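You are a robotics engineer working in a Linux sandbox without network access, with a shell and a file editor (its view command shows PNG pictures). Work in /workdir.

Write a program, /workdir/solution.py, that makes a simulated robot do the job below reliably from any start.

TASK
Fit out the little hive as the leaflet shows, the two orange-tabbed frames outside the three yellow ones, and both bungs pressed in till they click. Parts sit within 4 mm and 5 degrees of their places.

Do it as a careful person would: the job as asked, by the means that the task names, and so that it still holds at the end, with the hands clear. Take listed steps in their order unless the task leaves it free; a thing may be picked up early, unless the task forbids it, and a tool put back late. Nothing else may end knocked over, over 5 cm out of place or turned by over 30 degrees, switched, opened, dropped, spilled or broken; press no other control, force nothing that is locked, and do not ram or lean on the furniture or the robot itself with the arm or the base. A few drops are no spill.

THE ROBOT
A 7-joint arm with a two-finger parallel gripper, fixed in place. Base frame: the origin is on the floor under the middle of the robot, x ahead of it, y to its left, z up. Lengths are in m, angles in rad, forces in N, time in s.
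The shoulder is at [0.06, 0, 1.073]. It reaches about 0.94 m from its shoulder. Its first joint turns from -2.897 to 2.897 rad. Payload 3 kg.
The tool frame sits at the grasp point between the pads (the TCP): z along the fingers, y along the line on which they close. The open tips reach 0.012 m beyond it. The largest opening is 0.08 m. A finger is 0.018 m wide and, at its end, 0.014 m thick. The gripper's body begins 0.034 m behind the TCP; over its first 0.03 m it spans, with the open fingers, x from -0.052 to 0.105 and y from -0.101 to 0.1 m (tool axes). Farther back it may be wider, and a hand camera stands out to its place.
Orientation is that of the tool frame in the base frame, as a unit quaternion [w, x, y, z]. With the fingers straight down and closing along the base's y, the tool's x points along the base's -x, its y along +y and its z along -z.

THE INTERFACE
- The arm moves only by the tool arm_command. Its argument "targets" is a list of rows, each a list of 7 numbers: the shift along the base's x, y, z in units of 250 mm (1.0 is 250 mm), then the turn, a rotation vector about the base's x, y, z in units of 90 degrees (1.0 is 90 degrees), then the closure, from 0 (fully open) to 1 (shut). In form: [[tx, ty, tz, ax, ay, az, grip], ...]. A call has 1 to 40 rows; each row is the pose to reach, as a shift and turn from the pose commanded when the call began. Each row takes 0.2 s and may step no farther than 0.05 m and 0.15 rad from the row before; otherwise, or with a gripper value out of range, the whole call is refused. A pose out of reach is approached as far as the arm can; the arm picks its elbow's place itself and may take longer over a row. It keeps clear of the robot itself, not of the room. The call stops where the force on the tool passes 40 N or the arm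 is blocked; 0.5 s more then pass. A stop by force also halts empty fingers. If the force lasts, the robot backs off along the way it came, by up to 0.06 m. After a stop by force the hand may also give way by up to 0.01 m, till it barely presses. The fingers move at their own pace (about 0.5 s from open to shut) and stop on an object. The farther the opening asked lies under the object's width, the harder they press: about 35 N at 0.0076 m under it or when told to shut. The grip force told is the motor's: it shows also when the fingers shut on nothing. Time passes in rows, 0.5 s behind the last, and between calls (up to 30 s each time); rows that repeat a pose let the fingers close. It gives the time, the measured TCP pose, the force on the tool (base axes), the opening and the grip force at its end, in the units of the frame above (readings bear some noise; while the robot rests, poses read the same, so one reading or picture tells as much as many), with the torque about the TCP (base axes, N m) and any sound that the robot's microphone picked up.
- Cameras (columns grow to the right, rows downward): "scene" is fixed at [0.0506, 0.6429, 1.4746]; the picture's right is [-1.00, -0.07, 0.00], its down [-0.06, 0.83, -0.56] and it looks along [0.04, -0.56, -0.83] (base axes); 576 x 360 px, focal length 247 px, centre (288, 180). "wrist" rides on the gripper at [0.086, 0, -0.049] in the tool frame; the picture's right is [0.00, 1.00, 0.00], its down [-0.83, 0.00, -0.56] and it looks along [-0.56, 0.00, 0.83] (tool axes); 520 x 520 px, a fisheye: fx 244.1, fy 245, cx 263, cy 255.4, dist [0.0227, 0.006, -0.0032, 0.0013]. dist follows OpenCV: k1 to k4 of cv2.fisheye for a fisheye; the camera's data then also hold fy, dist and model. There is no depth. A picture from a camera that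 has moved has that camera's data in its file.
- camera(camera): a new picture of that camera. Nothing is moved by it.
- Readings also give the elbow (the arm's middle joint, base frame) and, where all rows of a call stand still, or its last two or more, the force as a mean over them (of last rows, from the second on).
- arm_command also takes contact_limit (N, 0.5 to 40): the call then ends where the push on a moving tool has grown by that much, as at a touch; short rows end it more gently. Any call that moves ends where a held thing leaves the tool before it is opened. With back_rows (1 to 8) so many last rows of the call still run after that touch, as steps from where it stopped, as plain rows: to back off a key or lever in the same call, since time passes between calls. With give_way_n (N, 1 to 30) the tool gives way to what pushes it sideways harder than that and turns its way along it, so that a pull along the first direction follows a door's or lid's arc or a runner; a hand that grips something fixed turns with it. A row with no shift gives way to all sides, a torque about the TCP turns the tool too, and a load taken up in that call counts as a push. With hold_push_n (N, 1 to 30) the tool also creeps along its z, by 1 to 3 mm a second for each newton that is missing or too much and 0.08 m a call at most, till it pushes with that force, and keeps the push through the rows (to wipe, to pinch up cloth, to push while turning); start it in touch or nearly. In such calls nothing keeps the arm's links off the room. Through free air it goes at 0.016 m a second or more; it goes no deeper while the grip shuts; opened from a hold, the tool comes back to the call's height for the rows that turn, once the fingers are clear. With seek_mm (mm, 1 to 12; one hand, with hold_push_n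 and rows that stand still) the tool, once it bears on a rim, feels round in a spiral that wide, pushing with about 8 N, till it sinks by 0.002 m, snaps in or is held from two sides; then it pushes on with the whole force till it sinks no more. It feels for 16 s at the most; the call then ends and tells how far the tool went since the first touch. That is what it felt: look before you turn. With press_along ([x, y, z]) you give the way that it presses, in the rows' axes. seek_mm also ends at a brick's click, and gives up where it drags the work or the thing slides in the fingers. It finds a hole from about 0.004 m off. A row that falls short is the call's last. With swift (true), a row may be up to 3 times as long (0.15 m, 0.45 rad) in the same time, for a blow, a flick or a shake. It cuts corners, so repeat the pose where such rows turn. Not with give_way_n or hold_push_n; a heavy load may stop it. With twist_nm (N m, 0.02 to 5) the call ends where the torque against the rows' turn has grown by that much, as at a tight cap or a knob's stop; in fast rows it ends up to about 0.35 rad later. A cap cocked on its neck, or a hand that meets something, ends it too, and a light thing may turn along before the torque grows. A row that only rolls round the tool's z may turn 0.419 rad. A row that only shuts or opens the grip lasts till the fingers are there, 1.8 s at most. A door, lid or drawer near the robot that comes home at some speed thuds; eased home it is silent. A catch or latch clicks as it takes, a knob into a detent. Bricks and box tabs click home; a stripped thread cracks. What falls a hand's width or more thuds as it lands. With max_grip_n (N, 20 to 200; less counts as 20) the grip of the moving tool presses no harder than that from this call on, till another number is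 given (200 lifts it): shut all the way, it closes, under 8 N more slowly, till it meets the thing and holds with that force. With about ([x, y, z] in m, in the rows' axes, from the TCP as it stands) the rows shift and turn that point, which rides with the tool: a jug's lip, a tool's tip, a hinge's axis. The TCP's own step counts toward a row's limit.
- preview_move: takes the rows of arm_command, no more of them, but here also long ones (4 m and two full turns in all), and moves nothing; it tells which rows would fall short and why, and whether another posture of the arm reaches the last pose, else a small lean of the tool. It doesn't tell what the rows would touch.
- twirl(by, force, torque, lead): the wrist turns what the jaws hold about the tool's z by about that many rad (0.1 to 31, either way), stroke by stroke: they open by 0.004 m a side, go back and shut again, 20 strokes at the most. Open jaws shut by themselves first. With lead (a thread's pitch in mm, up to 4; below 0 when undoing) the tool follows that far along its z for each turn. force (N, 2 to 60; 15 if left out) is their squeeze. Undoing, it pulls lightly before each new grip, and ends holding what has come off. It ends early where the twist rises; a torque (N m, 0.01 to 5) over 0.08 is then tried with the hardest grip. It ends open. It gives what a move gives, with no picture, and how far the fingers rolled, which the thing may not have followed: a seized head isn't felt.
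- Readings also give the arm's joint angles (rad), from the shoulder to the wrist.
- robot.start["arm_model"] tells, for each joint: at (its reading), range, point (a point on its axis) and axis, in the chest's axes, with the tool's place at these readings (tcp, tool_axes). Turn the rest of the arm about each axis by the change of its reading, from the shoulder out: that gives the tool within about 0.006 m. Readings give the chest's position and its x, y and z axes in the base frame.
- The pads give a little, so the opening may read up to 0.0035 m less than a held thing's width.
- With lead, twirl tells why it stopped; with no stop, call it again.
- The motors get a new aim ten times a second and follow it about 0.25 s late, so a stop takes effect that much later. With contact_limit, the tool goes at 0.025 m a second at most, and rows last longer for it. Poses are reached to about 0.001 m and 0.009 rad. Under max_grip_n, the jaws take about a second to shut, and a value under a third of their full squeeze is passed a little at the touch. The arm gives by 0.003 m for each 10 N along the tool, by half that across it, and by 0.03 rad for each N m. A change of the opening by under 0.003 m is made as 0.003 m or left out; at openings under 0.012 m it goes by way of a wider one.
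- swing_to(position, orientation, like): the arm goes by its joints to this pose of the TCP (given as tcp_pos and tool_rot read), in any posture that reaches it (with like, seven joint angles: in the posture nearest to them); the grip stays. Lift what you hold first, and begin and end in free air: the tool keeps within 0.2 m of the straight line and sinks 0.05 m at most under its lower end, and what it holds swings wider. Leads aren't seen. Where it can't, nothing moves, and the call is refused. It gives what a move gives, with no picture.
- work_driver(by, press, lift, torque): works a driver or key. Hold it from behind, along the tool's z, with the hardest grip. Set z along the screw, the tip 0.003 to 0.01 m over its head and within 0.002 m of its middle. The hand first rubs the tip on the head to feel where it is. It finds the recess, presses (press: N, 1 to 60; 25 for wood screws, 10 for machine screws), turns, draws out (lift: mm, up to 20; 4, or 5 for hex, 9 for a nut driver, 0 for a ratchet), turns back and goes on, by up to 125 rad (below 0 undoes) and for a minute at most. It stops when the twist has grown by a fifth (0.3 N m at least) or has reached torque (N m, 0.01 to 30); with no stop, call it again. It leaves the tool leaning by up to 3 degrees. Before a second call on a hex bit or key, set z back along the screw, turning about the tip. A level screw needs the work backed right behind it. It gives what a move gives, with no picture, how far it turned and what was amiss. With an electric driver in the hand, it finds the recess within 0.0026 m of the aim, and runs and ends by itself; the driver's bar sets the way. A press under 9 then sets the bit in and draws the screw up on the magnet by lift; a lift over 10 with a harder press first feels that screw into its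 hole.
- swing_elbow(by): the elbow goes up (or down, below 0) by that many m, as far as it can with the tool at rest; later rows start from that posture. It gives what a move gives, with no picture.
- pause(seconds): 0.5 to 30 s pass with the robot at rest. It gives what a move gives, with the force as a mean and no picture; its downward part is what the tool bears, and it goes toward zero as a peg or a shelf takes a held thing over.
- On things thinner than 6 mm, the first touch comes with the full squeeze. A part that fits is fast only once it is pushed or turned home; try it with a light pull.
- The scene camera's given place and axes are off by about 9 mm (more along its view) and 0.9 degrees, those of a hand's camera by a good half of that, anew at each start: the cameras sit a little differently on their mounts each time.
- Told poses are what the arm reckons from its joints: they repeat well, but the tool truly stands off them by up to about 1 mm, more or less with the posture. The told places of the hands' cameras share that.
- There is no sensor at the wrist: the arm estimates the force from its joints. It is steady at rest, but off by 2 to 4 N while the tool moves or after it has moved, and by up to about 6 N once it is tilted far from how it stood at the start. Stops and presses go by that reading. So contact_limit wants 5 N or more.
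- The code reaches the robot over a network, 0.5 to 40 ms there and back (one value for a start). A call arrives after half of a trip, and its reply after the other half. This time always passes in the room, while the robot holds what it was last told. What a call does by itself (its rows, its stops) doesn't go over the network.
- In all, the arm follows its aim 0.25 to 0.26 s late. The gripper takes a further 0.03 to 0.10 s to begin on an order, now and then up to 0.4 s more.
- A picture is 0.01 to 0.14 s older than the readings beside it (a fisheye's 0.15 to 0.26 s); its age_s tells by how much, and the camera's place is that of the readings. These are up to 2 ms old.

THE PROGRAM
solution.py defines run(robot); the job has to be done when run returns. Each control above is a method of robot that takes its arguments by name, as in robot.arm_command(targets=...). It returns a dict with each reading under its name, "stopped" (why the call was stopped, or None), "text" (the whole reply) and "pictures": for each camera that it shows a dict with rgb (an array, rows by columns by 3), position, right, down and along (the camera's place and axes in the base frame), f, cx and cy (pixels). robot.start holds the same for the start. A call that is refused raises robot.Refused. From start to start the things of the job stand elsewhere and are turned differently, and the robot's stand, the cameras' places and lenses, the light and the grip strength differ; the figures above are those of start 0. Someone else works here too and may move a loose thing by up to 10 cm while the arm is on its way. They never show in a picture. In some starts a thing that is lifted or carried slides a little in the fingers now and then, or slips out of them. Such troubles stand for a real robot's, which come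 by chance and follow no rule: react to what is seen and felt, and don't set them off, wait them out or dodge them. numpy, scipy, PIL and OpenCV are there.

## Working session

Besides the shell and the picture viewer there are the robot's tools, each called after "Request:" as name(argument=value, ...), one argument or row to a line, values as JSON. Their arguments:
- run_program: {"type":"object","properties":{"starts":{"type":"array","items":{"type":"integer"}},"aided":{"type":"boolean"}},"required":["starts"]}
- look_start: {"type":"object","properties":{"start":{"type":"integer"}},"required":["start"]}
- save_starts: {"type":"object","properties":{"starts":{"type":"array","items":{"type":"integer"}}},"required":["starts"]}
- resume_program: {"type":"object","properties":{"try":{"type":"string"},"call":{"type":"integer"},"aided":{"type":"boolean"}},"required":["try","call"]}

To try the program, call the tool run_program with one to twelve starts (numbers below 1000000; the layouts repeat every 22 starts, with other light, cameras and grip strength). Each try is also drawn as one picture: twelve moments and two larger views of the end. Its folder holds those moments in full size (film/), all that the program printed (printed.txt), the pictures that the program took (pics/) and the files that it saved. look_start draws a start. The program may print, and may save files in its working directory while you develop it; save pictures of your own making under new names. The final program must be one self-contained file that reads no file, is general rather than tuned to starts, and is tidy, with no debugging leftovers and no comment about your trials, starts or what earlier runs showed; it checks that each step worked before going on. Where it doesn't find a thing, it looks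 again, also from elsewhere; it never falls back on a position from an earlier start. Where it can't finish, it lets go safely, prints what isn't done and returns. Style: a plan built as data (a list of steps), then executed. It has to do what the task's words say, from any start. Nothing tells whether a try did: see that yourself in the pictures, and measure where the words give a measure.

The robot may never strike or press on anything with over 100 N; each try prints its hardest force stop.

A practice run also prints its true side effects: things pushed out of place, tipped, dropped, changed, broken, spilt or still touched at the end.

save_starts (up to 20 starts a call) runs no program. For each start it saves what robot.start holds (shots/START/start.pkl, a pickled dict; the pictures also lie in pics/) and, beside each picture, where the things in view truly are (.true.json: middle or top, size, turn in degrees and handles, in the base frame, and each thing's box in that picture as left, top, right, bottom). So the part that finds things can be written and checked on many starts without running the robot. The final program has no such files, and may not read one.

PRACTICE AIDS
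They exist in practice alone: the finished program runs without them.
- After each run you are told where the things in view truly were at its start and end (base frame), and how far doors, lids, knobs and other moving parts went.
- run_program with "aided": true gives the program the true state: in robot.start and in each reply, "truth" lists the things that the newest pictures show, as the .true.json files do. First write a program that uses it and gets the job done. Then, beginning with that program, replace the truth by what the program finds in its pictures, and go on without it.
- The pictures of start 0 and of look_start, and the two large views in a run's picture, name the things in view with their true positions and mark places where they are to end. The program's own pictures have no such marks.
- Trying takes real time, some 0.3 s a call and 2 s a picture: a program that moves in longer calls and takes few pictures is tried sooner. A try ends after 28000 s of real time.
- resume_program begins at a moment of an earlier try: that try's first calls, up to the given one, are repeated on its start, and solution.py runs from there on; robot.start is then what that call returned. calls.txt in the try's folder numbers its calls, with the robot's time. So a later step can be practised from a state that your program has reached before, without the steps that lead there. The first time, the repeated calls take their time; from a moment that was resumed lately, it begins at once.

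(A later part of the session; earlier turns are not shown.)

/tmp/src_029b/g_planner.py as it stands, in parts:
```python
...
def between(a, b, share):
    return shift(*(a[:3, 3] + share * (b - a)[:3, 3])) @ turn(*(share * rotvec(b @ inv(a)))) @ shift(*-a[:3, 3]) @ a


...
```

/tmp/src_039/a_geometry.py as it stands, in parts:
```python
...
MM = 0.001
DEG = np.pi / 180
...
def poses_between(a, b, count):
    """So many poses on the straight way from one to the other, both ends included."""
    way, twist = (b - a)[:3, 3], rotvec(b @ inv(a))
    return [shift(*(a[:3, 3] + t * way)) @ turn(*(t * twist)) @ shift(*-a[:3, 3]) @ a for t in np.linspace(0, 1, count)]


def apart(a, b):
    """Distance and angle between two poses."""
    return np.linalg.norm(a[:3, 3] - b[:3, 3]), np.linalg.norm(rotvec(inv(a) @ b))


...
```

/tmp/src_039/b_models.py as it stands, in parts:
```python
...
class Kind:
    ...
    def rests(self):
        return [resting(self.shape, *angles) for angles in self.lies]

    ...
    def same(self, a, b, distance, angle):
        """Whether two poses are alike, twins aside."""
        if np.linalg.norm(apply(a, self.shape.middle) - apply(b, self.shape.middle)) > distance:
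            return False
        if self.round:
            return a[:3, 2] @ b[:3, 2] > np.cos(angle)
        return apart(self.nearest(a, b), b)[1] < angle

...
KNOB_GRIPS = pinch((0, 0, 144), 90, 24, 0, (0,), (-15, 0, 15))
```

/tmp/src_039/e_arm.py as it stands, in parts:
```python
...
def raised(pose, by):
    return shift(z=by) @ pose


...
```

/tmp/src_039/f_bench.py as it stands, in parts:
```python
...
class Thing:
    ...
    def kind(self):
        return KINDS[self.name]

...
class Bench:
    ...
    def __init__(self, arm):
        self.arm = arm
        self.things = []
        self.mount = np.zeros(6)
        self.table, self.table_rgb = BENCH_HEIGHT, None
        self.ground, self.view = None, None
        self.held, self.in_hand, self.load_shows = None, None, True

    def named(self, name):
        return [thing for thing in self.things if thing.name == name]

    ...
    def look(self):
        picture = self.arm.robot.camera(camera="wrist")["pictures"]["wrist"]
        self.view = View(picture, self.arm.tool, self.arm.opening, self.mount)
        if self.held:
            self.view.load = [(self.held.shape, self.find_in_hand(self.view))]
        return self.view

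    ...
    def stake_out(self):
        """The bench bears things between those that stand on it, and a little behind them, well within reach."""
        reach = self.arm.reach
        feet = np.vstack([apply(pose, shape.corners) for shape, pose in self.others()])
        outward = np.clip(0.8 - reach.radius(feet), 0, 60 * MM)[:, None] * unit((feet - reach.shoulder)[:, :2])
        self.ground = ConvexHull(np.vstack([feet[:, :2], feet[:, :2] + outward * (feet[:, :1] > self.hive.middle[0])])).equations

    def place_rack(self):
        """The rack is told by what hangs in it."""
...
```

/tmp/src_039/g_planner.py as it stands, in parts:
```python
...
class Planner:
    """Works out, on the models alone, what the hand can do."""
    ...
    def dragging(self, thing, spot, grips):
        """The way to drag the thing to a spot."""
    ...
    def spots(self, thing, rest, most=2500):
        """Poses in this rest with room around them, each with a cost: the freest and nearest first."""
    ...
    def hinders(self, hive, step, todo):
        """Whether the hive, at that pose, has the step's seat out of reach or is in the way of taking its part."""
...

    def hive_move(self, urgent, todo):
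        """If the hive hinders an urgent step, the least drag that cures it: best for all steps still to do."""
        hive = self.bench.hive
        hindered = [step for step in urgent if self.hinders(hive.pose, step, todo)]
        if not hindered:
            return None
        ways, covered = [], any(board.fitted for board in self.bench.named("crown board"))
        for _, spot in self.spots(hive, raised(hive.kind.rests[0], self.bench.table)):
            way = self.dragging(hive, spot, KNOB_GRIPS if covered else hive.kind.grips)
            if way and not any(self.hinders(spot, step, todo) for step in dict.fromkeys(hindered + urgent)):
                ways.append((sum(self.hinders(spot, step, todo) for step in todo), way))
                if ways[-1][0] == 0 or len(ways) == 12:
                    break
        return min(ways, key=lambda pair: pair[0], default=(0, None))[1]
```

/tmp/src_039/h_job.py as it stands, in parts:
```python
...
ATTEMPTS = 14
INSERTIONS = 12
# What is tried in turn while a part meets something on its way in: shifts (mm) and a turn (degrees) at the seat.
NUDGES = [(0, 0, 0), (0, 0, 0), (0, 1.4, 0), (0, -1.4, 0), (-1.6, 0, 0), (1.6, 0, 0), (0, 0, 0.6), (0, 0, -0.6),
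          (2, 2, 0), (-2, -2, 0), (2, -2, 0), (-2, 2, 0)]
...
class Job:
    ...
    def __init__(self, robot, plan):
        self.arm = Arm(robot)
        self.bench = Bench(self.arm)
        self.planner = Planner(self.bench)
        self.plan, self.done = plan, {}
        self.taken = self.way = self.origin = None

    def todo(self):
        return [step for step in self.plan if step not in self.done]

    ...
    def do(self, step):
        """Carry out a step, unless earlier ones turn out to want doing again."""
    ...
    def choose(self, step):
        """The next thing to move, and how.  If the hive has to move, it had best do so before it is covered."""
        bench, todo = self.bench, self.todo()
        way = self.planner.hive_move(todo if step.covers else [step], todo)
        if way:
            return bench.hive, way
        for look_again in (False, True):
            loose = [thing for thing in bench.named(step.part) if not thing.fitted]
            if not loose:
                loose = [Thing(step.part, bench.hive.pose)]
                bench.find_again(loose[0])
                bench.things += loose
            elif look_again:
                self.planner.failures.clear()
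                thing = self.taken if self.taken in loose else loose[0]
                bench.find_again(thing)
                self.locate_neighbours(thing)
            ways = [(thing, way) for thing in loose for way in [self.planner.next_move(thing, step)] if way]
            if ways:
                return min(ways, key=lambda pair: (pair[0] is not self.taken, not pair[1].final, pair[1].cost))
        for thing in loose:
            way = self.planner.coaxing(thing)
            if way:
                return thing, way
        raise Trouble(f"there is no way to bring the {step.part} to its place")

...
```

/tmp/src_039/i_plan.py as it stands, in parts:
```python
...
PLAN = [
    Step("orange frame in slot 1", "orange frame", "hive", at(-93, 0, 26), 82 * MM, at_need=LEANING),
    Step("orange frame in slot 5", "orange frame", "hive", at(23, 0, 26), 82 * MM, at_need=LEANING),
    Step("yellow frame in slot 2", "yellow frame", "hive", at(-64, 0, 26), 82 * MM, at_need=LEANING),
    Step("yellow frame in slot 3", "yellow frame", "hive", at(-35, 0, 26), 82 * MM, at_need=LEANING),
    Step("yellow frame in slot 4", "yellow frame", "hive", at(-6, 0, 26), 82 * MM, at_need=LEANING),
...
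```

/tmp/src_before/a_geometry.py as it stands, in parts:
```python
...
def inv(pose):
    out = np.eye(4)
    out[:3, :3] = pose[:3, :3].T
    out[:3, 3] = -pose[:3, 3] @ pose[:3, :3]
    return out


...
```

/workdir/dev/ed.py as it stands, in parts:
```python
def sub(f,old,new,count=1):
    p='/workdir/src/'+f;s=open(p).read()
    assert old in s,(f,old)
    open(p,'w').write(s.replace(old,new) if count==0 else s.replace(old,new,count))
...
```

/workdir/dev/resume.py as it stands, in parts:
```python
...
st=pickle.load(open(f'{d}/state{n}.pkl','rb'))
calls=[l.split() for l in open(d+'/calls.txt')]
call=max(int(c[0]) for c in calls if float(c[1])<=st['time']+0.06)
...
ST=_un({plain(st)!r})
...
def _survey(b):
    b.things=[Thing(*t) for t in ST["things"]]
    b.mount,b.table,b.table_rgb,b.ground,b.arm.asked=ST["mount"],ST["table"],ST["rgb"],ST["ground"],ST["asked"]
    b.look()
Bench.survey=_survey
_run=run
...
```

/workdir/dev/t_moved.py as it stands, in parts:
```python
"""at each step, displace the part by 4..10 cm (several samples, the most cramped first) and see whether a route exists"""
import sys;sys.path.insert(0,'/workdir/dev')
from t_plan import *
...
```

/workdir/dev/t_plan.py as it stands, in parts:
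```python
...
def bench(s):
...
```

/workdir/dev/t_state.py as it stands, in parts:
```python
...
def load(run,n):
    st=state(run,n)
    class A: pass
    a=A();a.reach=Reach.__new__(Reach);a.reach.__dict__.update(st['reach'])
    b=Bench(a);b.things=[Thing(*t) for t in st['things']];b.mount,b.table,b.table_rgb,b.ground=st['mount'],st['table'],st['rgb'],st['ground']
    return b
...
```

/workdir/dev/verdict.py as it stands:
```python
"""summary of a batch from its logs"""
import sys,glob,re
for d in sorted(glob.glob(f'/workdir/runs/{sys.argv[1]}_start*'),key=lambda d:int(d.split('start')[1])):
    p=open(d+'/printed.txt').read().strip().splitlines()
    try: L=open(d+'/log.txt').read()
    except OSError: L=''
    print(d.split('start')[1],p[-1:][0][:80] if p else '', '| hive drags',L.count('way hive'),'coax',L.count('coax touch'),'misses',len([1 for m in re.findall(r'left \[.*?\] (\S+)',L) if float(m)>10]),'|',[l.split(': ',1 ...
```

Request:
run_program(
  starts=[81,82,83,84,85,86,87,88,89,90],
)

```text
start 81: the program ran to its end; ended at 889 s after 417 calls; force stops 0; side effects: none; picture: runs/039_start81/film.png
truly, at the start (base frame, m): hive box middle [0.703, 0.192, 0.805], turned -177.0 degrees; full comb frame middle [0.705, -0.124, 0.797], turned -90.0 degrees; wax sheet frame middle [0.705, -0.01, 0.797], turned -90.0 degrees; wax sheet frame middle [0.705, -0.086, 0.797], turned -90.0 degrees; wax sheet frame middle [0.705, -0.2, 0.797], turned -90.0 degrees; full comb frame middle [0.705, -0.162, 0.797], turned -90.0 degrees; queen excluder grid middle [0.705, -0.048, 0.794], turned -90.0 degrees; green feeder middle [0.487, -0.008, 0.766], turned -102.0 degrees; cork float middle [0.591, -0.073, 0.763], turned 10.0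 degrees; entrance gate middle [0.468, -0.129, 0.752], turned 59.0 degrees; crown board middle [0.502, 0.458, 0.754], turned -94.0 degrees; hive roof middle [0.704, 0.543, 0.777], turned -100.0 degrees; red bung middle [0.525, 0.169, 0.751], turned 31.0 degrees; red bung middle [0.586, 0.014, 0.751], turned 100.0 degrees
truly, at the end (base frame, m): hive box middle [0.701, 0.192, 0.805], turned -177.0 degrees; hive roof middle [0.7, 0.176, 0.896], turned -177.0 degrees; hive leaflet middle [0.975, 0.381, 0.873], turned -94.0 degrees
gate in front of the entrance: stopped in row 24: the held thing left the tool; the commanded pose is now the measured one
gate in front of the entrance: stopped in row 10: the held thing left the tool; the commanded pose is now the measured one
The hive is fitted out.

start 82: the program ran to its end; ended at 879 s after 440 calls; force stops 0; side effects: none; picture: runs/039_start82/film.png
truly, at the start (base frame, m): hive box middle [0.675, 0.208, 0.805], turned -173.0 degrees; full comb frame middle [0.705, -0.074, 0.797], turned -90.0 degrees; wax sheet frame middle [0.705, 0.04, 0.797], turned -90.0 degrees; wax sheet frame middle [0.705, -0.036, 0.797], turned -90.0 degrees; wax sheet frame middle [0.705, -0.15, 0.797], turned -90.0 degrees; full comb frame middle [0.705, -0.112, 0.797], turned -90.0 degrees; queen excluder grid middle [0.705, 0.002, 0.794], turned -90.0 degrees; green feeder middle [0.538, -0.006, 0.766], turned 45.0 degrees; cork float middle [0.52, -0.189, 0.763], turned -74.0 degrees; entrance gate middle [0.453, 0.386, 0.752], turned 61.0 degrees; crown board middle [0.497, 0.562, 0.754], turned -90.0 degrees; hive roof middle [0.699, 0.584, 0.777], turned -73.0 degrees; red bung middle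 [0.481, 0.271, 0.751], turned 5.0 degrees; red bung middle [0.698, 0.394, 0.751], turned -18.0 degrees
truly, at the end (base frame, m): hive box middle [0.674, 0.207, 0.805], turned -173.0 degrees; entrance gate middle [0.666, 0.275, 0.787], turned -173.0 degrees; hive roof middle [0.677, 0.192, 0.896], turned 7.0 degrees
orange frame in slot 5: stopped in row 4: the held thing left the tool; the commanded pose is now the measured one
roof on top: stopped in row 4: the held thing left the tool; the commanded pose is now the measured one
The hive is fitted out.

start 83: the program ran to its end; ended at 781 s after 387 calls; force stops 0; side effects: none; picture: runs/039_start83/film.png
truly, at the start (base frame, m): hive box middle [0.756, 0.174, 0.805], turned -90.0 degrees; full comb frame middle [0.755, -0.124, 0.797], turned -90.0 degrees; wax sheet frame middle [0.755, -0.01, 0.797], turned -90.0 degrees; wax sheet frame middle [0.755, -0.086, 0.797], turned -90.0 degrees; wax sheet frame middle [0.755, -0.2, 0.797], turned -90.0 degrees; full comb frame middle [0.755, -0.162, 0.797], turned -90.0 degrees; queen excluder grid middle [0.755, -0.048, 0.794], turned -90.0 degrees; green feeder middle [0.611, -0.05, 0.766], turned -46.0 degrees; cork float middle [0.54, -0.251, 0.763], turned -81.0 degrees; entrance gate middle [0.494, 0.072, 0.749], turned 125.0 degrees; crown board middle [0.566, 0.468, 0.754], turned -94.0 degrees; hive roof middle [0.784, 0.534, 0.777], turned -77.0 degrees; red bung middle [0.621, 0.258, 0.751], turned -39.0 degrees; red bung middle [0.556, 0.207, 0.751], turned -9.0 degrees
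truly, at the end (base frame, m): hive box middle [0.757, 0.173, 0.805], turned -90.0 degrees; entrance gate middle [0.689, 0.173, 0.787], turned -90.0 degrees; hive roof middle [0.772, 0.175, 0.896], turned 90.0 degrees; hive leaflet middle [1.026, 0.446, 0.873], turned -91.0 degrees
feeder behind the grid: the fingers missed the feeder
The hive is fitted out.

start 84: the program ran to its end; ended at 742 s after 369 calls; force stops 0; side effects: none; picture: runs/039_start84/film.png
truly, at the start (base frame, m): hive box middle [0.701, 0.279, 0.805], turned -92.0 degrees; full comb frame middle [0.705, -0.024, 0.797], turned -90.0 degrees; wax sheet frame middle [0.705, 0.09, 0.797], turned -90.0 degrees; wax sheet frame middle [0.705, 0.014, 0.797], turned -90.0 degrees; wax sheet frame middle [0.705, -0.1, 0.797], turned -90.0 degrees; full comb frame middle [0.705, -0.062, 0.797], turned -90.0 degrees; queen excluder grid middle [0.705, 0.052, 0.794], turned -90.0 degrees; green feeder middle [0.53, 0.021, 0.766], turned -153.0 degrees; cork float middle [0.442, 0.178, 0.763], turned 2.0 degrees; entrance gate middle [0.515, -0.16, 0.752], turned 168.0 degrees; crown board middle [0.511, 0.59, 0.754], turned -96.0 degrees; hive roof middle [0.692, 0.643, 0.777], turned -89.0 degrees; red bung middle [0.552, 0.317, 0.751], turned 156.0 degrees; red bung middle [0.555, 0.258, 0.751], turned 118.0 degrees
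truly, at the end (base frame, m): hive box middle [0.701, 0.278, 0.805], turned -92.0 degrees; entrance gate middle [0.633, 0.279, 0.787], turned -92.0 degrees; hive roof middle [0.717, 0.278, 0.896], turned -91.0 degrees; hive leaflet middle [0.952, 0.456, 0.873], turned -80.0 degrees
The hive is fitted out.

start 85: the program ran to its end; ended at 701 s after 354 calls; force stops 0; side effects: none; picture: runs/039_start85/film.png
truly, at the start (base frame, m): hive box middle [0.636, 0.226, 0.805], turned -80.0 degrees; full comb frame middle [0.705, -0.074, 0.797], turned -90.0 degrees; wax sheet frame middle [0.705, 0.04, 0.797], turned -90.0 degrees; wax sheet frame middle [0.705, -0.036, 0.797], turned -90.0 degrees; wax sheet frame middle [0.705, -0.15, 0.797], turned -90.0 degrees; full comb frame middle [0.705, -0.112, 0.797], turned -90.0 degrees; queen excluder grid middle [0.705, 0.002, 0.794], turned -90.0 degrees; green feeder middle [0.57, 0.017, 0.766], turned 83.0 degrees; cork float middle [0.584, -0.183, 0.763], turned -135.0 degrees; entrance gate middle [0.569, -0.071, 0.752], turned 134.0 degrees; crown board middle [0.504, 0.56, 0.754], turned -91.0 degrees; hive roof middle [0.699, 0.548, 0.777], turned -84.0 degrees; red bung middle [0.477, 0.369, 0.751], turned -77.0 degrees; red bung middle [0.452, 0.244, 0.751], turned -135.0 degrees
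truly, at the end (base frame, m): hive box middle [0.636, 0.224, 0.805], turned -80.0 degrees; entrance gate middle [0.569, 0.212, 0.787], turned -80.0 degrees; hive roof middle [0.652, 0.227, 0.896], turned -80.0 degrees; hive leaflet middle [0.958, 0.395, 0.873], turned -79.0 degrees
The hive is fitted out.

start 86: the program ran to its end; ended at 787 s after 390 calls; force stops 0; side effects: none; picture: runs/039_start86/film.png
truly, at the start (base frame, m): hive box middle [0.558, 0.344, 0.805], turned 86.0 degrees; full comb frame middle [0.655, 0.026, 0.797], turned -90.0 degrees; wax sheet frame middle [0.655, 0.14, 0.797], turned -90.0 degrees; wax sheet frame middle [0.655, 0.064, 0.797], turned -90.0 degrees; wax sheet frame middle [0.655, -0.05, 0.797], turned -90.0 degrees; full comb frame middle [0.655, -0.012, 0.797], turned -90.0 degrees; queen excluder grid middle [0.655, 0.102, 0.794], turned -90.0 degrees; green feeder middle [0.512, 0.126, 0.766], turned -110.0 degrees; cork float middle [0.512, 0.018, 0.763], turned 0.0 degrees; entrance gate middle [0.383, 0.083, 0.752], turned 29.0 degrees; crown board middle [0.479, 0.706, 0.754], turned -84.0 degrees; hive roof middle [0.68, 0.656, 0.777], turned -101.0 degrees; red bung middle [0.463, 0.53, 0.751], turned -51.0 degrees; red bung middle [0.707, 0.337, 0.751], turned 93.0 degrees
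truly, at the end (base frame, m): hive box middle [0.559, 0.345, 0.805], turned 86.0 degrees; hive roof middle [0.543, 0.347, 0.896], turned -94.0 degrees
feeder behind the grid: stopped in row 9: the held thing left the tool; the commanded pose is now the measured one
The hive is fitted out.

start 87: the program ran to its end; ended at 752 s after 361 calls; force stops 0; side effects: none; picture: runs/039_start87/film.png
truly, at the start (base frame, m): hive box middle [0.625, 0.302, 0.805], turned 95.0 degrees; full comb frame middle [0.655, -0.024, 0.797], turned -90.0 degrees; wax sheet frame middle [0.655, 0.09, 0.797], turned -90.0 degrees; wax sheet frame middle [0.655, 0.014, 0.797], turned -90.0 degrees; wax sheet frame middle [0.655, -0.1, 0.797], turned -90.0 degrees; full comb frame middle [0.655, -0.062, 0.797], turned -90.0 degrees; queen excluder grid middle [0.655, 0.052, 0.794], turned -90.0 degrees; green feeder middle [0.491, -0.099, 0.766], turned -21.0 degrees; cork float middle [0.619, -0.176, 0.763], turned 126.0 degrees; entrance gate middle [0.479, 0.237, 0.751], turned -139.0 degrees; crown board middle [0.446, 0.622, 0.754], turned -91.0 degrees; hive roof middle [0.639, 0.598, 0.777], turned -88.0 degrees; red bung middle [0.435, 0.338, 0.751], turned -95.0 degrees; red bung middle [0.475, 0.063, 0.751], turned 90.0 degrees
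truly, at the end (base frame, m): hive box middle [0.638, 0.3, 0.805], turned 95.0 degrees; hive roof middle [0.622, 0.299, 0.896], turned -84.0 degrees; hive leaflet middle [0.873, 0.486, 0.873], turned -85.0 degrees
The hive is fitted out.

start 88: the program ran to its end; ended at 741 s after 379 calls; force stops 0; side effects: none; picture: runs/039_start88/film.png
truly, at the start (base frame, m): hive box middle [0.759, 0.25, 0.805], turned -3.0 degrees; full comb frame middle [0.755, -0.074, 0.797], turned -90.0 degrees; wax sheet frame middle [0.755, 0.04, 0.797], turned -90.0 degrees; wax sheet frame middle [0.755, -0.036, 0.797], turned -90.0 degrees; wax sheet frame middle [0.755, -0.15, 0.797], turned -90.0 degrees; full comb frame middle [0.755, -0.112, 0.797], turned -90.0 degrees; queen excluder grid middle [0.755, 0.002, 0.794], turned -90.0 degrees; green feeder middle [0.619, 0.045, 0.766], turned -127.0 degrees; cork float middle [0.569, -0.111, 0.763], turned 32.0 degrees; entrance gate middle [0.524, 0.234, 0.752], turned 4.0 degrees; crown board middle [0.576, 0.543, 0.754], turned -103.0 degrees; hive roof middle [0.779, 0.512, 0.777], turned -96.0 degrees; red bung middle [0.586, 0.234, 0.751], turned -172.0 degrees; red bung middle [0.542, 0.32, 0.751], turned 178.0 degrees
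truly, at the end (base frame, m): hive box middle [0.76, 0.25, 0.805], turned -3.0 degrees; hive roof middle [0.762, 0.265, 0.896], turned 177.0 degrees; hive leaflet middle [1.043, 0.517, 0.873], turned -86.0 degrees
The hive is fitted out.

start 89: the program ran to its end; ended at 772 s after 358 calls; force stops 0; side effects: none; picture: runs/039_start89/film.png
truly, at the start (base frame, m): hive box middle [0.711, 0.224, 0.805], turned -88.0 degrees; full comb frame middle [0.705, -0.124, 0.797], turned -90.0 degrees; wax sheet frame middle [0.705, -0.01, 0.797], turned -90.0 degrees; wax sheet frame middle [0.705, -0.086, 0.797], turned -90.0 degrees; wax sheet frame middle [0.705, -0.2, 0.797], turned -90.0 degrees; full comb frame middle [0.705, -0.162, 0.797], turned -90.0 degrees; queen excluder grid middle [0.705, -0.048, 0.794], turned -90.0 degrees; green feeder middle [0.525, -0.04, 0.766], turned -90.0 degrees; cork float middle [0.582, -0.214, 0.763], turned 106.0 degrees; entrance gate middle [0.557, 0.034, 0.752], turned -26.0 degrees; crown board middle [0.516, 0.54, 0.754], turned -82.0 degrees; hive roof middle [0.703, 0.519, 0.777], turned -87.0 degrees; red bung middle [0.478, 0.221, 0.751], turned 95.0 degrees; red bung middle [0.675, 0.042, 0.751], turned -69.0 degrees
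truly, at the end (base frame, m): hive box middle [0.7, 0.242, 0.805], turned -157.0 degrees; entrance gate middle [0.674, 0.304, 0.787], turned -157.0 degrees; hive roof middle [0.708, 0.227, 0.896], turned -157.0 degrees; hive leaflet middle [0.948, 0.498, 0.873], turned -92.0 degrees
The hive is fitted out.

start 90: the program ran to its end; ended at 757 s after 387 calls; force stops 0; side effects: none; picture: runs/039_start90/film.png
truly, at the start (base frame, m): hive box middle [0.78, 0.138, 0.805], turned 30.0 degrees; full comb frame middle [0.805, -0.174, 0.797], turned -90.0 degrees; wax sheet frame middle [0.805, -0.06, 0.797], turned -90.0 degrees; wax sheet frame middle [0.805, -0.136, 0.797], turned -90.0 degrees; wax sheet frame middle [0.805, -0.25, 0.797], turned -90.0 degrees; full comb frame middle [0.805, -0.212, 0.797], turned -90.0 degrees; queen excluder grid middle [0.805, -0.098, 0.794], turned -90.0 degrees; green feeder middle [0.635, -0.081, 0.766], turned 153.0 degrees; cork float middle [0.679, -0.246, 0.763], turned 30.0 degrees; entrance gate middle [0.573, 0.249, 0.752], turned 166.0 degrees; crown board middle [0.599, 0.505, 0.754], turned -89.0 degrees; hive roof middle [0.806, 0.483, 0.777], turned -102.0 degrees; red bung middle [0.541, -0.023, 0.751], turned 4.0 degrees; red bung middle [0.579, -0.192, 0.751], turned -128.0 degrees
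truly, at the end (base frame, m): hive box middle [0.782, 0.14, 0.805], turned 30.0 degrees; entrance gate middle [0.816, 0.082, 0.787], turned 30.0 degrees; hive roof middle [0.775, 0.154, 0.896], turned -150.0 degrees; hive leaflet middle [1.075, 0.326, 0.873], turned -82.0 degrees
The hive is fitted out.
```

```bash
cd /workdir; cat > dev/hive_moves.py <<'E'
import glob,pickle,sys,numpy as np,os
for r in sys.argv[1:]:
  for d in sorted(glob.glob(f'/workdir/runs/{r}_start*')):
    P=[]
    for n in range(13):
        if os.path.exists(f'{d}/state{n}.pkl'): P.append((n,[p for name,p,_ in pickle.load(open(f'{d}/state{n}.pkl','rb'))['things'] if name=='hive'][0]))
    out=[]
    for (n,a),(m,b) in zip(P,P[1:]):
        D=np.linalg.inv(a)@b;dist=np.linalg.norm(D[:2,3]);ang=np.degrees(np.arctan2(D[1,0],D[0,0]))
        if dist>.008 or abs(ang)>4: out.append(f'step {n}: {dist*1000:.0f}mm {ang:.0f}deg')
    if out: s=int(d.split('start')[1]);print(s,'layout',s%22,out)
E
python3 dev/hive_moves.py 024 025 029 035 039; python3 dev/verdict.py 039 | cut -c1-200
```

```text
43 layout 21 ['step 8: 14mm 0deg']
45 layout 1 ['step 9: 53mm 88deg']
55 layout 11 ['step 6: 50mm -15deg']
56 layout 12 ['step 8: 38mm 0deg']
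67 layout 1 ['step 9: 60mm -66deg']
69 layout 3 ['step 8: 46mm -0deg']
77 layout 11 ['step 6: 50mm -15deg', 'step 8: 15mm 14deg']
78 layout 12 ['step 8: 38mm -0deg']
87 layout 21 ['step 8: 14mm 0deg']
89 layout 1 ['step 9: 21mm -69deg']
81 The hive is fitted out. | hive drags 0 coax 0 misses 0 | ['stopped in row 24: the held thing left t', 'stopped in row 10: the held thing left t']
82 The hive is fitted out. | hive drags 0 coax 0 misses 0 | ['stopped in row 4: the held thing left th', 'stopped in row 4: the held thing left th']
83 The hive is fitted out. | hive drags 0 coax 0 misses 0 | ['the fingers missed the feeder']
84 The hive is fitted out. | hive drags 0 coax 0 misses 0 | []
85 The hive is fitted out. | hive drags 0 coax 0 misses 0 | []
86 The hive is fitted out. | hive drags 0 coax 0 misses 0 | ['stopped in row 9: the held thing left th']
87 The hive is fitted out. | hive drags 1 coax 0 misses 1 | []
88 The hive is fitted out. | hive drags 0 coax 0 misses 0 | []
89 The hive is fitted out. | hive drags 1 coax 0 misses 0 | []
90 The hive is fitted out. | hive drags 0 coax 0 misses 4 | []
```

View /workdir/runs/039_start89/film.png

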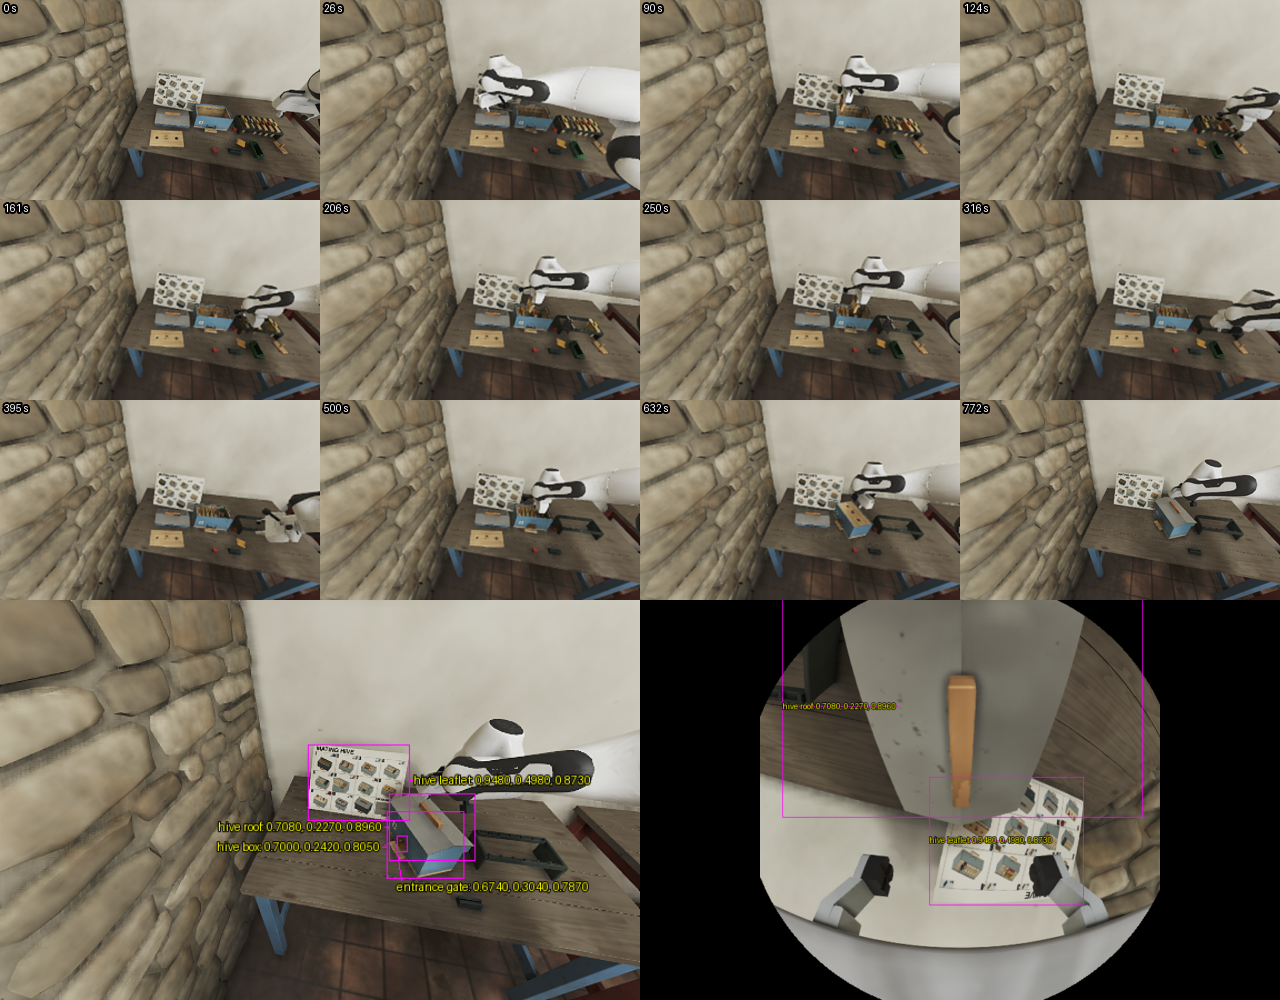

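```bash
cd /workdir; grep -A7 "way hive" runs/039_start89/log.txt runs/029_start67/log.txt runs/024_start45/log.txt runs/035_start77/log.txt | cut -c1-190; for f in runs/0*/log.txt; do awk -v f=$f '/^== /{s=$0} /way hive/{ if (s ~ /bung|roof/) print f, s, $0}' $f; done | head; sed -n 130,400p src/f_bench.py
```

```text
runs/039_start89/log.txt:  way hive False True 0.0 0.0 11.0 27.0 [705.94, 225.14, 739.61] 0.0 True
runs/039_start89/log.txt-   confirm hive 0.62 0.87 [0.4, -1.2, 0.0, 0.0, 0.0, 0.1]
runs/039_start89/log.txt-   grip 10.8 41.2 [-0.2, 0.2, 0.2, 0.0, -0.3, 0.1]
runs/039_start89/log.txt-   dragged [0.3, 0.4, 0.1, 0.1, 0.3, -0.7] [-3.3, -2.0, 0.0] 10.8
runs/039_start89/log.txt-   confirm hive 0.69 0.89 [-1.0, 0.3, 0.0, 0.0, 0.0, 0.0]
runs/039_start89/log.txt-  way crown board True False 0.0 0.0 24.0 40.0 [706.91, 225.56, 861.61] 0.0 True
runs/039_start89/log.txt-   confirm hive 0.6 0.84 [-0.3, 0.2, 0.0, -0.0, -0.0, -0.1]
runs/039_start89/log.txt-   confirm crown board 0.87 0.91 [0.4, -0.1, 0.0, 0.0, 0.0, -0.1]
--
runs/029_start67/log.txt:  way hive False True 0.0 0.0 11.0 27.0 [665.96, 245.15, 739.34] 0.0 True
runs/029_start67/log.txt-   confirm hive 0.66 0.84 [0.3, -1.1, 0.0, 0.0, 0.0, 0.0]
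runs/029_start67/log.txt-   grip 10.9 29.6 [0.4, -0.2, 0.0, 0.1, 0.1, -0.1]
runs/029_start67/log.txt-   dragged [0.2, -0.1, -0.1, 0.0, 0.1, -0.8] [0.3, -2.9, 0.2] 12.1
runs/029_start67/log.txt-   confirm hive 0.68 0.87 [-3.6, 0.3, 0.0, 0.0, 0.0, 3.4]
runs/029_start67/log.txt-  way crown board True False 0.0 0.0 24.0 40.0 [670.04, 246.42, 861.34] 0.0 True
runs/029_start67/log.txt-   confirm hive 0.65 0.81 [0.0, 0.7, -0.0, -0.0, -0.0, -0.2]
runs/029_start67/log.txt-   confirm crown board 0.89 0.79 [-0.2, 0.1, 0.0, 0.0, 0.0, -0.1]
--
runs/024_start45/log.txt:  way hive False True 0.0 0.0 11.0 27.0 [679.13, 235.98, 739.2] 0.0 True
runs/024_start45/log.txt-   confirm hive 0.7 0.78 [0.3, -0.2, 0.0, 0.0, 0.0, -0.0]
runs/024_start45/log.txt-   grip 10.9 37.0 [0.0, 0.2, 0.0, -0.1, -0.1, 0.1]
runs/024_start45/log.txt-   dragged [0.9, -0.1, -0.4, -0.0, 0.4, 1.1] [-0.8, 0.3, -2.8] 10.9
runs/024_start45/log.txt-   confirm hive 0.66 0.81 [0.0, 0.6, -0.0, 0.0, -0.0, -0.4]
runs/024_start45/log.txt-  way crown board True False 0.0 0.43 24.0 40.0 [679.44, 236.46, 861.65] 0.43 True
runs/024_start45/log.txt-   confirm hive 0.65 0.79 [-0.2, -0.2, -0.0, 0.0, -0.0, -0.1]
runs/024_start45/log.txt-   confirm crown board 0.89 0.8 [0.4, -0.0, 0.0, 0.0, 0.0, -0.1]
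--
runs/035_start77/log.txt:  way hive False True 0.0 0.0 11.0 27.0 [762.01, 255.87, 740.17] 0.0 True
runs/035_start77/log.txt-   confirm hive 0.68 0.85 [-0.2, 0.3, 0.0, 0.0, 0.0, -0.0]
runs/035_start77/log.txt-   grip 10.9 33.9 [-0.2, 0.1, -0.7, -0.2, -0.2, -0.3]
runs/035_start77/log.txt-   dragged [-0.4, -1.4, -0.2, 0.1, -0.1, 0.4] [4.2, 0.5, 2.0] 10.9
runs/035_start77/log.txt-   confirm hive 0.68 0.86 [0.5, 0.1, -0.0, 0.0, -0.0, 0.1]
runs/035_start77/log.txt-  way feeder True False 15.0 15.0 24.0 40.0 [844.9, 243.64, 808.17] 0.0 True
runs/035_start77/log.txt-   confirm feeder 0.65 0.96 [0.1, 0.4, 0.0, 0.0, 0.0, 0.0]
runs/035_start77/log.txt-   grip 23.1 33.9 [0.4, -0.3, 0.1, 0.5, -0.2, 0.1]
--
runs/035_start77/log.txt:  way hive False True 0.0 0.0 11.0 27.0 [777.86, 255.86, 740.17] 0.0 True
runs/035_start77/log.txt-   confirm hive 0.69 0.87 [0.4, -0.2, -0.0, -0.0, 0.0, -0.0]
runs/035_start77/log.txt-   grip 10.9 33.6 [-0.2, 0.3, -0.4, 0.1, 0.2, -0.1]
runs/035_start77/log.txt-   dragged [0.1, 0.1, 0.0, -0.1, -0.1, 0.4] [-2.5, 3.7, 0.7] 10.9
runs/035_start77/log.txt-   confirm hive 0.73 0.9 [0.6, 0.1, -0.0, -0.0, -0.0, -0.1]
runs/035_start77/log.txt-  way gate False False 15.0 14.0 51.0 67.0 [622.43, -6.85, 743.71] 61.0 True
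runs/035_start77/log.txt-   confirm gate 0.76 0.98 [0.0, 0.0, 0.2, 0.0, 0.0, -0.0]
runs/035_start77/log.txt-   grip 50.5 34.2 [0.3, 0.6, 0.1, 0.3, -0.0, 0.2]
runs/026_start56/log.txt == second bung pressed in 761.0   way hive False True 0.11 0.0 24.0 40.0 [744.02, 219.17, 740.35] 0.0 False
            if self.held.kind.long and abs(change[0, 3]) < 2.8 * MM:
                change[0, 3] = 0
            self.in_hand = change @ self.in_hand
        return view.tool @ self.in_hand

    def screens(self, thing):
        """The things that may hide this one."""
        return self.others(thing, self.held)

    def look_at(self, thing, upright=False, unlike=()):
        """Go to where the camera tells the thing's pose best, and look.

        upright: its height is wanted too.  unlike: views from whose places to keep away.
        """
        places = [self.above(shift(*thing.middle) @ turn(z=yaw) @ shift(x=back) @ DOWN)
                  for yaw in np.arange(12) * np.pi / 6 for back in (0.03, -0.04, -0.1)]

        def doubt(tool):
            seen = Edges(thing.shape, thing.pose, self.view.imagined(tool), self.screens(thing), 1)
            slopes = seen.jacobian(shift(*thing.middle))[:, 2:5 + upright] / (thing.shape.radius, 1, 1, 1)[:3 + upright]
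            way = np.linalg.norm(tool[:3, 3] - self.arm.tool[:3, 3]) + 0.1 * abs(self.arm.spin_to(tool))
            return np.sqrt(np.trace(inv(slopes.T @ slopes + np.eye(3 + upright)))) * (1 + way)

        places = [place for place, reached in zip(places, self.arm.reach.solve(places)[1]) if reached
                  and all(np.linalg.norm(view.imagined(place).eye - view.eye) > 60 * MM for view in unlike)]
        if places:
            self.go_to(min(places, key=doubt))
        return self.look()

    def look_around(self, thing):
        """Views of the thing from two opposite sides, so that the camera's errors cancel."""
        pairs = [[self.above(shift(*thing.middle) @ turn(z=heading(thing.pose) + yaw + side) @ shift(x=back) @ DOWN, 20 * MM)
                  for side in (0, np.pi)] for yaw in np.array([0, 20, -20, 45, -45, 90]) * DEG for back in (0, 0.04)]
        pair = next((pair for pair in pairs if self.arm.reach.solve(pair)[1].all()), None)
        if pair is None:
            first = self.look_at(thing)
            return [first, self.look_at(thing, unlike=[first])]
        return [self.look_from(tool) for tool in sorted(pair, key=lambda tool: abs(self.arm.spin_to(tool)))]

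    def look_over(self, spot):
        """Views of the surroundings of a spot from four sides."""
        reach = self.arm.reach
        spot = reach.shoulder + (spot - reach.shoulder) * np.clip(reach.radius(spot), 0.45, 0.72) / reach.radius(spot)
        places = [self.above(shift(*spot[:2], self.table + 0.22) @ turn(z=reach.azimuth(spot) + yaw) @ DOWN)
                  for yaw in np.array([-135, -45, 45, 135]) * DEG]
        places.sort(key=self.arm.spin_to, reverse=bool(self.arm.joints[6] < 0))
        return [self.look_from(tool) for tool in places]

    def look_from(self, tool):
        self.go_to(tool, exactly=False)
        return self.look()

    def confirm(self, thing, views, astray=4 * MM, slack=0.0):
        """Whether the thing is seen close to where it is thought to be.  Its pose is corrected if off by over the slack."""
        others = self.screens(thing)
        askew = 0 if thing.kind.round and abs(thing.pose[2, 2]) > 0.99 else min(6 * DEG, astray / thing.shape.radius)
        pose, edges = fit_standing(thing.shape, thing.pose, views, others, astray, askew)
        colour = self.colour(thing.kind, pose, views, others)
        log("   confirm", thing.name, edges, colour, off(thing.pose, pose)) #DEV
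        seen = edges > 0.35 and edges * colour > 0.15 or thing.big and edges > 0.6
        if seen and not thing.kind.same(pose, thing.pose, slack, slack / thing.shape.radius):
            self.moved(thing, pose)
        return seen

    def overlook(self, outlooks):
        return [self.look_from(self.above(shift(x, y, self.table + height) @ turn(z=yaw * DEG) @ turn(y=lean * DEG) @ DOWN))
                for x, y, height, yaw, lean in outlooks]

    def survey(self):
        """Calibrate the camera and find everything."""
        views = self.overlook(OUTLOOKS)
        self.take_stock(views)
        if self.missing():
            views += self.overlook(MORE_OUTLOOKS)
            self.find_standing(views)
        if not self.named("hive"):
            raise Trouble("the hive is not to be seen")
        self.place_rack()
        self.stake_out()

    def stake_out(self):
        """The bench bears things between those that stand on it, and a little behind them, well within reach."""
        reach = self.arm.reach
        feet = np.vstack([apply(pose, shape.corners) for shape, pose in self.others()])
        outward = np.clip(0.8 - reach.radius(feet), 0, 60 * MM)[:, None] * unit((feet - reach.shoulder)[:, :2])
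        self.ground = ConvexHull(np.vstack([feet[:, :2], feet[:, :2] + outward * (feet[:, :1] > self.hive.middle[0])])).equations

    def place_rack(self):
        """The rack is told by what hangs in it."""
        hanging = np.array([thing.pose for thing in self.things if thing.name in HANGING])
        if len(hanging):
            yaw = np.angle(np.exp(2j * np.arctan2(hanging[:, 1, 1], hanging[:, 0, 1])).sum()) / 2
            places = apply(turn(z=-yaw), hanging[:, :3, 3])
            middle = np.median(places[:, 0]), (places[:, 1].min() + places[:, 1].max()) / 2, self.table
            self.things.append(Thing("rack", turn(z=yaw) @ shift(*middle)))

    def take_stock(self, views):
        self.mount = mount_from_features(views)
        for view in views:
            view.set_mount(self.mount)
        spots = np.array([(x, y, self.table) for x in np.arange(0.5, 0.85, 0.01) for y in np.arange(-0.15, 0.45, 0.01)])
        self.table_rgb = np.median(np.vstack([v.sample(v.pixels(spots[v.shows(spots)])[None])[0] for v in views]), 0)
        self.find_standing(views, ["hive"])
        if self.things:
            hive = self.hive
            hive.pose = fit(HIVE, hive.pose, views, hive.pose, (0, 0, DEG, 2 * MM, 2 * MM, 6 * MM))[0]
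            self.table = hive.pose[2, 3]
            self.find_standing(views, ["crown board", "roof"])
            self.mount, poses = mount_from_edges(views, self.mount, self.others())
            for thing, pose in zip(self.things, poses):
                thing.pose = pose
            self.table = hive.pose[2, 3]
        self.find_standing(views, [name for name in self.missing() if name != "gate"])
        gate = Thing("gate", np.eye(4))
        if self.search(gate, views, WORK_AREA) and self.is_seen(gate, views):
            self.things.append(gate)
        self.find_standing(views)

    def missing(self):
        return [name for name, count in KIT.items() if len(self.named(name)) < count]

    def find_standing(self, views, names=None):
        """Find the missing things that stand or hang as usual."""
        for name in names or self.missing():
            kind, wanted = KINDS[name], KIT[name] - len(self.named(name))
            screens = [(HIVE_BLOCK, hive.pose) for hive in self.named("hive")]
            beside = [frame.pose @ at(side * RACK_PITCH, 0, -6) for frame in self.things for side in (-1, 1)
                      if frame.name in HANGING and name == "grid"]
            guesses = beside or likely_poses(kind, kind.stowed or kind.rests[:1], views, self.table, self.table_rgb,
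                                             WORK_AREA, screens, 3 + 2 * wanted)
            found = sorted((self.judge(kind, pose, views) for pose in guesses), key=lambda pair: -pair[0])
            log(name, np.array([q for q, _ in found])) #DEV
            for quality, pose in found:
                if quality > 0.2 and len(self.named(name)) < KIT[name] and self.room([(kind.shape, pose)]) > -3 * MM \
                        and not any(kind.same(pose, twin.pose, 15 * MM, np.pi) for twin in self.named(name)):
                    self.things.append(Thing(name, self.facing(pose, views) if name == "hive" else pose))

    def judge(self, kind, pose, views):
        """Fit a standing thing of that kind near the pose.  Returns how well it is seen there, and the pose."""
        others = [other for other in self.others() if gap(other, (kind.shape, pose)) > -6 * MM]
        views = best_views(kind.shape, pose, views, others)
        pose, edges = fit_standing(kind.shape, pose, views, others, 6 * MM, 0 if kind.round else 6 * DEG)
        return edges * self.colour(kind, pose, views, others), pose

    def colour(self, kind, pose, views, others):
        """How well the kind's colours show.  Of a tilted thing, one of them may be hidden."""
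        shares = [colour_share(kind.shape, pose, views, self.table_rgb, others, [c]) for c in kind.colours]
        return min(shares) if pose[2, 2] > 0.99 else colour_share(kind.shape, pose, views, self.table_rgb, others)

    def facing(self, pose, views):
        """Of the hive's two ways round, the one whose landing board and label are there."""
        def evidence(way):
            front = colour_share(HIVE_FRONT, way, views, self.table_rgb, [(HIVE_BLOCK, way)])
            way, edges = fit_standing(HIVE, way, views, (), 2 * MM, DEG)
            return edges + 0.3 * front, way
        return max(map(evidence, (pose, pose @ turn(z=np.pi))), key=lambda pair: pair[0])[1]

    def slots(self, thing):
        """The poses in which the thing may hang in the hive or in the rack."""
        if thing.name not in HANGING:
            return []
        hung = shift(z=-thing.shape.high[2])
        return ([hive.pose @ at(x, 0, 120) @ hung for hive in self.named("hive") for x in SLOTS]
                + [rack.pose @ at(0, RACK_PITCH * k, 104) @ turn(z=np.pi / 2) @ hung
                   for rack in self.named("rack") for k in np.arange(-2.5, 3)])

    def search(self, thing, views, area, hints=()):
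        """Give the thing the pose that the views speak for most, however it lies.  False if there is none."""
        kind, others = thing.kind, self.others(*self.whole(thing), self.held)
        bounds = np.c_[area, (self.table - 8 * MM, self.table + 0.22)]
        hunt = Hunt(kind, views, others, self.table, self.table_rgb, bounds)
        screens = [(HIVE_BLOCK, hive.pose) for hive in self.named("hive") if hive is not thing]
        guesses = likely_poses(kind, kind.stowed + kind.rests, views, self.table, self.table_rgb, area, screens, 6)
        if thing.name == "hive":
            guesses = [self.facing(fit_standing(HIVE, pose, views, others)[0], views) for pose in guesses[:3]]
        else:
            guesses += [*hints, *self.slots(thing), *hunt.best(14)]
        marks, found = hunt.marks(600), []
        for size, count in ((1, len(guesses)), (1.6, 3), (0.6, 2)):
            for pose in guesses[:count]:
                self.moved(thing, pose)
                others = self.screens(thing)
                near = best_views(kind.shape, pose, views, others)
                pose, edges = fit_freely(kind, pose, near, others, size)
                shown = sum(len(visible_edges(kind.shape, pose, view, others)) for view in near)
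                found.append(((edges - 0.3) * shown * np.sqrt(max(hunt.score(pose[None], marks)[0], 0.001)), pose))
            found.sort(key=lambda pair: -pair[0])
            guesses = [pose for _, pose in found]
        log("   search", thing.name, np.array([q for q, _ in found[:8]]), [np.round(apply(p, kind.shape.middle) / MM).tolist() for _, p in found[:1]]) #DEV
        if found and found[0][0] > 0:
            self.moved(thing, guesses[0])
            return True
        return False

    def is_seen(self, thing, views):
        """Whether the views show the thing where a search has put it.  If it rests as usual, it is set level."""
        kind, others = thing.kind, self.screens(thing)
        views = best_views(kind.shape, thing.pose, views, others, 5)
        pose, edges = fit_freely(kind, thing.pose, views, others, 0.6)
        for rest in [raised(rest, self.table) for rest, _, _ in kind.landings] + self.slots(thing):
            level, lowest = (apply(one, kind.shape.corners)[:, 2].min() for one in (rest, pose))
            if abs(level - lowest) < 5 * MM and rest[2, :3] @ pose[2, :3] > np.cos(12 * DEG if kind.round else 7 * DEG):
                flush = grounded(kind.shape, turned_up(pose, rest[2, :3], kind.shape.middle), level)
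                flush, share = fit_standing(kind.shape, flush, views, others, 2 * MM, 2 * DEG * (not kind.round))
                if share > edges - 0.04:
                    pose, edges = flush, share
                break
        colour = colour_share(kind.shape, pose, views, self.table_rgb, others)
        log("   seen", thing.name, edges, colour, apply(pose, kind.shape.middle) / MM, np.arccos(pose[2, 2].clip(-1, 1)) / DEG) #DEV
        self.moved(thing, pose)
        fits_in = self.room([(kind.shape, pose)], *self.whole(thing), self.held) > -6 * MM
        return fits_in and (edges > 0.45 and colour > 0.3 or edges > 0.62 and colour > 0.1)

    def find_again(self, thing, hints=()):
        """Look for a thing that is not where it was: close by first, then all over the bench."""
        lost, views = thing.pose, self.look_over(thing.middle)
        close, nearby = (thing.middle[:2] + np.array([[-reach], [reach]]) for reach in (0.15, 0.22))
        for outlooks, area in (((), close), ((), nearby), (OUTLOOKS, WORK_AREA), (MORE_OUTLOOKS, WORK_AREA)):
            views += self.overlook(outlooks)
            if self.search(thing, views, area, hints):
                first = self.look_at(thing, upright=True)
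                views += [first, self.look_at(thing, upright=True, unlike=[first])]
                if self.is_seen(thing, views):
                    return
            self.moved(thing, lost)
        raise Trouble(f"the {thing.name} is not to be seen")
```

```bash
cd /workdir; cat > /tmp/e.py <<'E'
import sys;sys.path.insert(0,'/workdir/dev')
from ed import *
between('g_planner.py','    def hive_move(',None,'''    def hive_drag(self, spot):
        covered = any(board.fitted for board in self.bench.named("crown board"))
        return self.dragging(self.bench.hive, spot, KNOB_GRIPS if covered else self.bench.hive.kind.grips)

    def hive_move(self, urgent, todo):
        """If the hive hinders an urgent step, the least drag that cures it: best for all steps still to do."""
        hive, ways = self.bench.hive, []
        hindered = [step for step in urgent if self.hinders(hive.pose, step, todo)]
        if not hindered:
            return None
        for _, spot in self.spots(hive, raised(hive.kind.rests[0], self.bench.table)):
            way = self.hive_drag(spot)
            if way and not any(self.hinders(spot, step, todo) for step in dict.fromkeys(hindered + urgent)):
                ways.append((sum(self.hinders(spot, step, todo) for step in todo), way))
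                if ways[-1][0] == 0 or len(ways) == 12:
                    break
        return min(ways, key=lambda pair: pair[0], default=(0, None))[1]

    def hive_return(self, todo):
        """If the hive stands far from where it was found, the drag back: once it hinders no step there."""
        hive, home = self.bench.hive, self.bench.home
        if hive.kind.same(hive.pose, home, 40 * MM, 24 * DEG):
            return None
        ways = (self.hive_drag(spot) for spot in poses_between(home, hive.pose, 7)
                if hive.kind.same(spot, home, 34 * MM, 19 * DEG) and not any(self.hinders(spot, step, todo) for step in todo))
        return next(filter(None, ways), None)


''')
sub('h_job.py','''        way = self.planner.hive_move(todo if step.covers else [step], todo)
        if way:
''','''        way = self.planner.hive_move(todo if step.covers else [step], todo)
        if not way and self.returns < RETURNS:
            way = self.planner.hive_return(todo)
            self.returns += bool(way)
        if way:
''')
sub('h_job.py','INSERTIONS = 12\n','INSERTIONS = 12\nRETURNS = 3\n')
sub('h_job.py','self.plan, self.done = plan, {}','self.plan, self.done, self.returns = plan, {}, 0')
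sub('f_bench.py','self.ground, self.view = None, None','self.ground, self.home, self.view = None, None, None')
sub('f_bench.py','''        self.place_rack()
        self.stake_out()
''','''        self.home = self.hive.pose
        self.place_rack()
        self.stake_out()
''')
s=open('/workdir/dev/resume.py').read()
s=s.replace("calls=[l.split()","st['home']=[p for name,p,_ in pickle.load(open(f'{d}/state0.pkl','rb'))['things'] if name=='hive'][0]\ncalls=[l.split()").replace('    b.look()\n','    b.home=ST["home"]\n    b.look()\n')
open('/workdir/dev/resume.py','w').write(s)
E
python3 /tmp/e.py; grep -n "def poses_between" -A12 src/a_geometry.py; cat > dev/t_home.py <<'E'
import sys;sys.path.insert(0,'/workdir/dev')
from t_moved import *
for run in sys.argv[1:]:
  s=int(run.split('start')[1]);home=[p for name,p,_ in pickle.load(open(f'runs/{run}/state0.pkl','rb'))['things'] if name=='hive'][0]
  for n in range(7,13):
    st=pickle.load(open(f'runs/{run}/state{n}.pkl','rb'))
    b=bench(s%22);b.things=[Thing(*t) for t in st['things']];b.table=st['table'];b.ground=st['ground'];b.arm.reach.__dict__.update(st['reach']);b.home=home
    t0=time.time();w=Planner(b).hive_return(PLAN[n:])
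    print(run,n,np.round(np.array(apart(b.hive.pose,home))/(MM,DEG)),w and np.round(np.array(apart(w.goal,home))/(MM,DEG)),round(time.time()-t0,1))
E
python3 dev/build.py; python3 dev/t_home.py 039_start89 029_start67 024_start45 035_start77
```

```text
78:def poses_between(a, b, count):
79-    """So many poses on the straight way from one to the other, both ends included."""
80-    way, twist = (b - a)[:3, 3], rotvec(b @ inv(a))
81-    return [shift(*(a[:3, 3] + t * way)) @ turn(*(t * twist)) @ shift(*-a[:3, 3]) @ a for t in np.linspace(0, 1, count)]
82-
83-
84-def apart(a, b):
85-    """Distance and angle between two poses."""
86-    return np.linalg.norm(a[:3, 3] - b[:3, 3]), np.linalg.norm(rotvec(inv(a) @ b))
87-
88-
89-# ---------------------------------------------------------------- shapes
90-
2278 lines
039_start89 7 [2. 0.] None 0.0
039_start89 8 [2. 0.] None 0.0
039_start89 9 [1. 0.] None 0.0
039_start89 10 [21. 70.] None 4.5
039_start89 11 [21. 70.] None 2.9
039_start89 12 [21. 70.] [0. 0.] 0.2
029_start67 7 [0. 0.] None 0.0
029_start67 8 [0. 0.] None 0.0
029_start67 9 [0. 0.] None 0.0
029_start67 10 [60. 66.] None 4.7
029_start67 11 [60. 66.] None 3.0
029_start67 12 [60. 66.] [0. 0.] 0.2
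024_start45 7 [1. 0.] None 0.0
024_start45 8 [1. 0.] None 0.0
024_start45 9 [4. 1.] None 0.0
024_start45 10 [49. 90.] None 4.7
024_start45 11 [49. 90.] None 3.0
024_start45 12 [49. 90.] [0. 0.] 0.2
035_start77 7 [50. 15.] [17.  5.] 2.4
035_start77 8 [50. 15.] [8. 3.] 4.2
035_start77 9 [38.  1.] None 0.0
035_start77 10 [38.  1.] None 0.0
035_start77 11 [38.  1.] None 0.0
035_start77 12 [38.  1.] None 0.0
```

```bash
cd /workdir; cat > /tmp/e.py <<'E'
import sys;sys.path.insert(0,'/workdir/dev')
from ed import *
sub('h_job.py','if not way and self.returns < RETURNS:','if not way and (step.covers or step is todo[-1]) and self.returns < RETURNS:')
E
python3 /tmp/e.py; python3 dev/resume.py 039_start89 12
```

```text
2300 lines
039_start89 321
```

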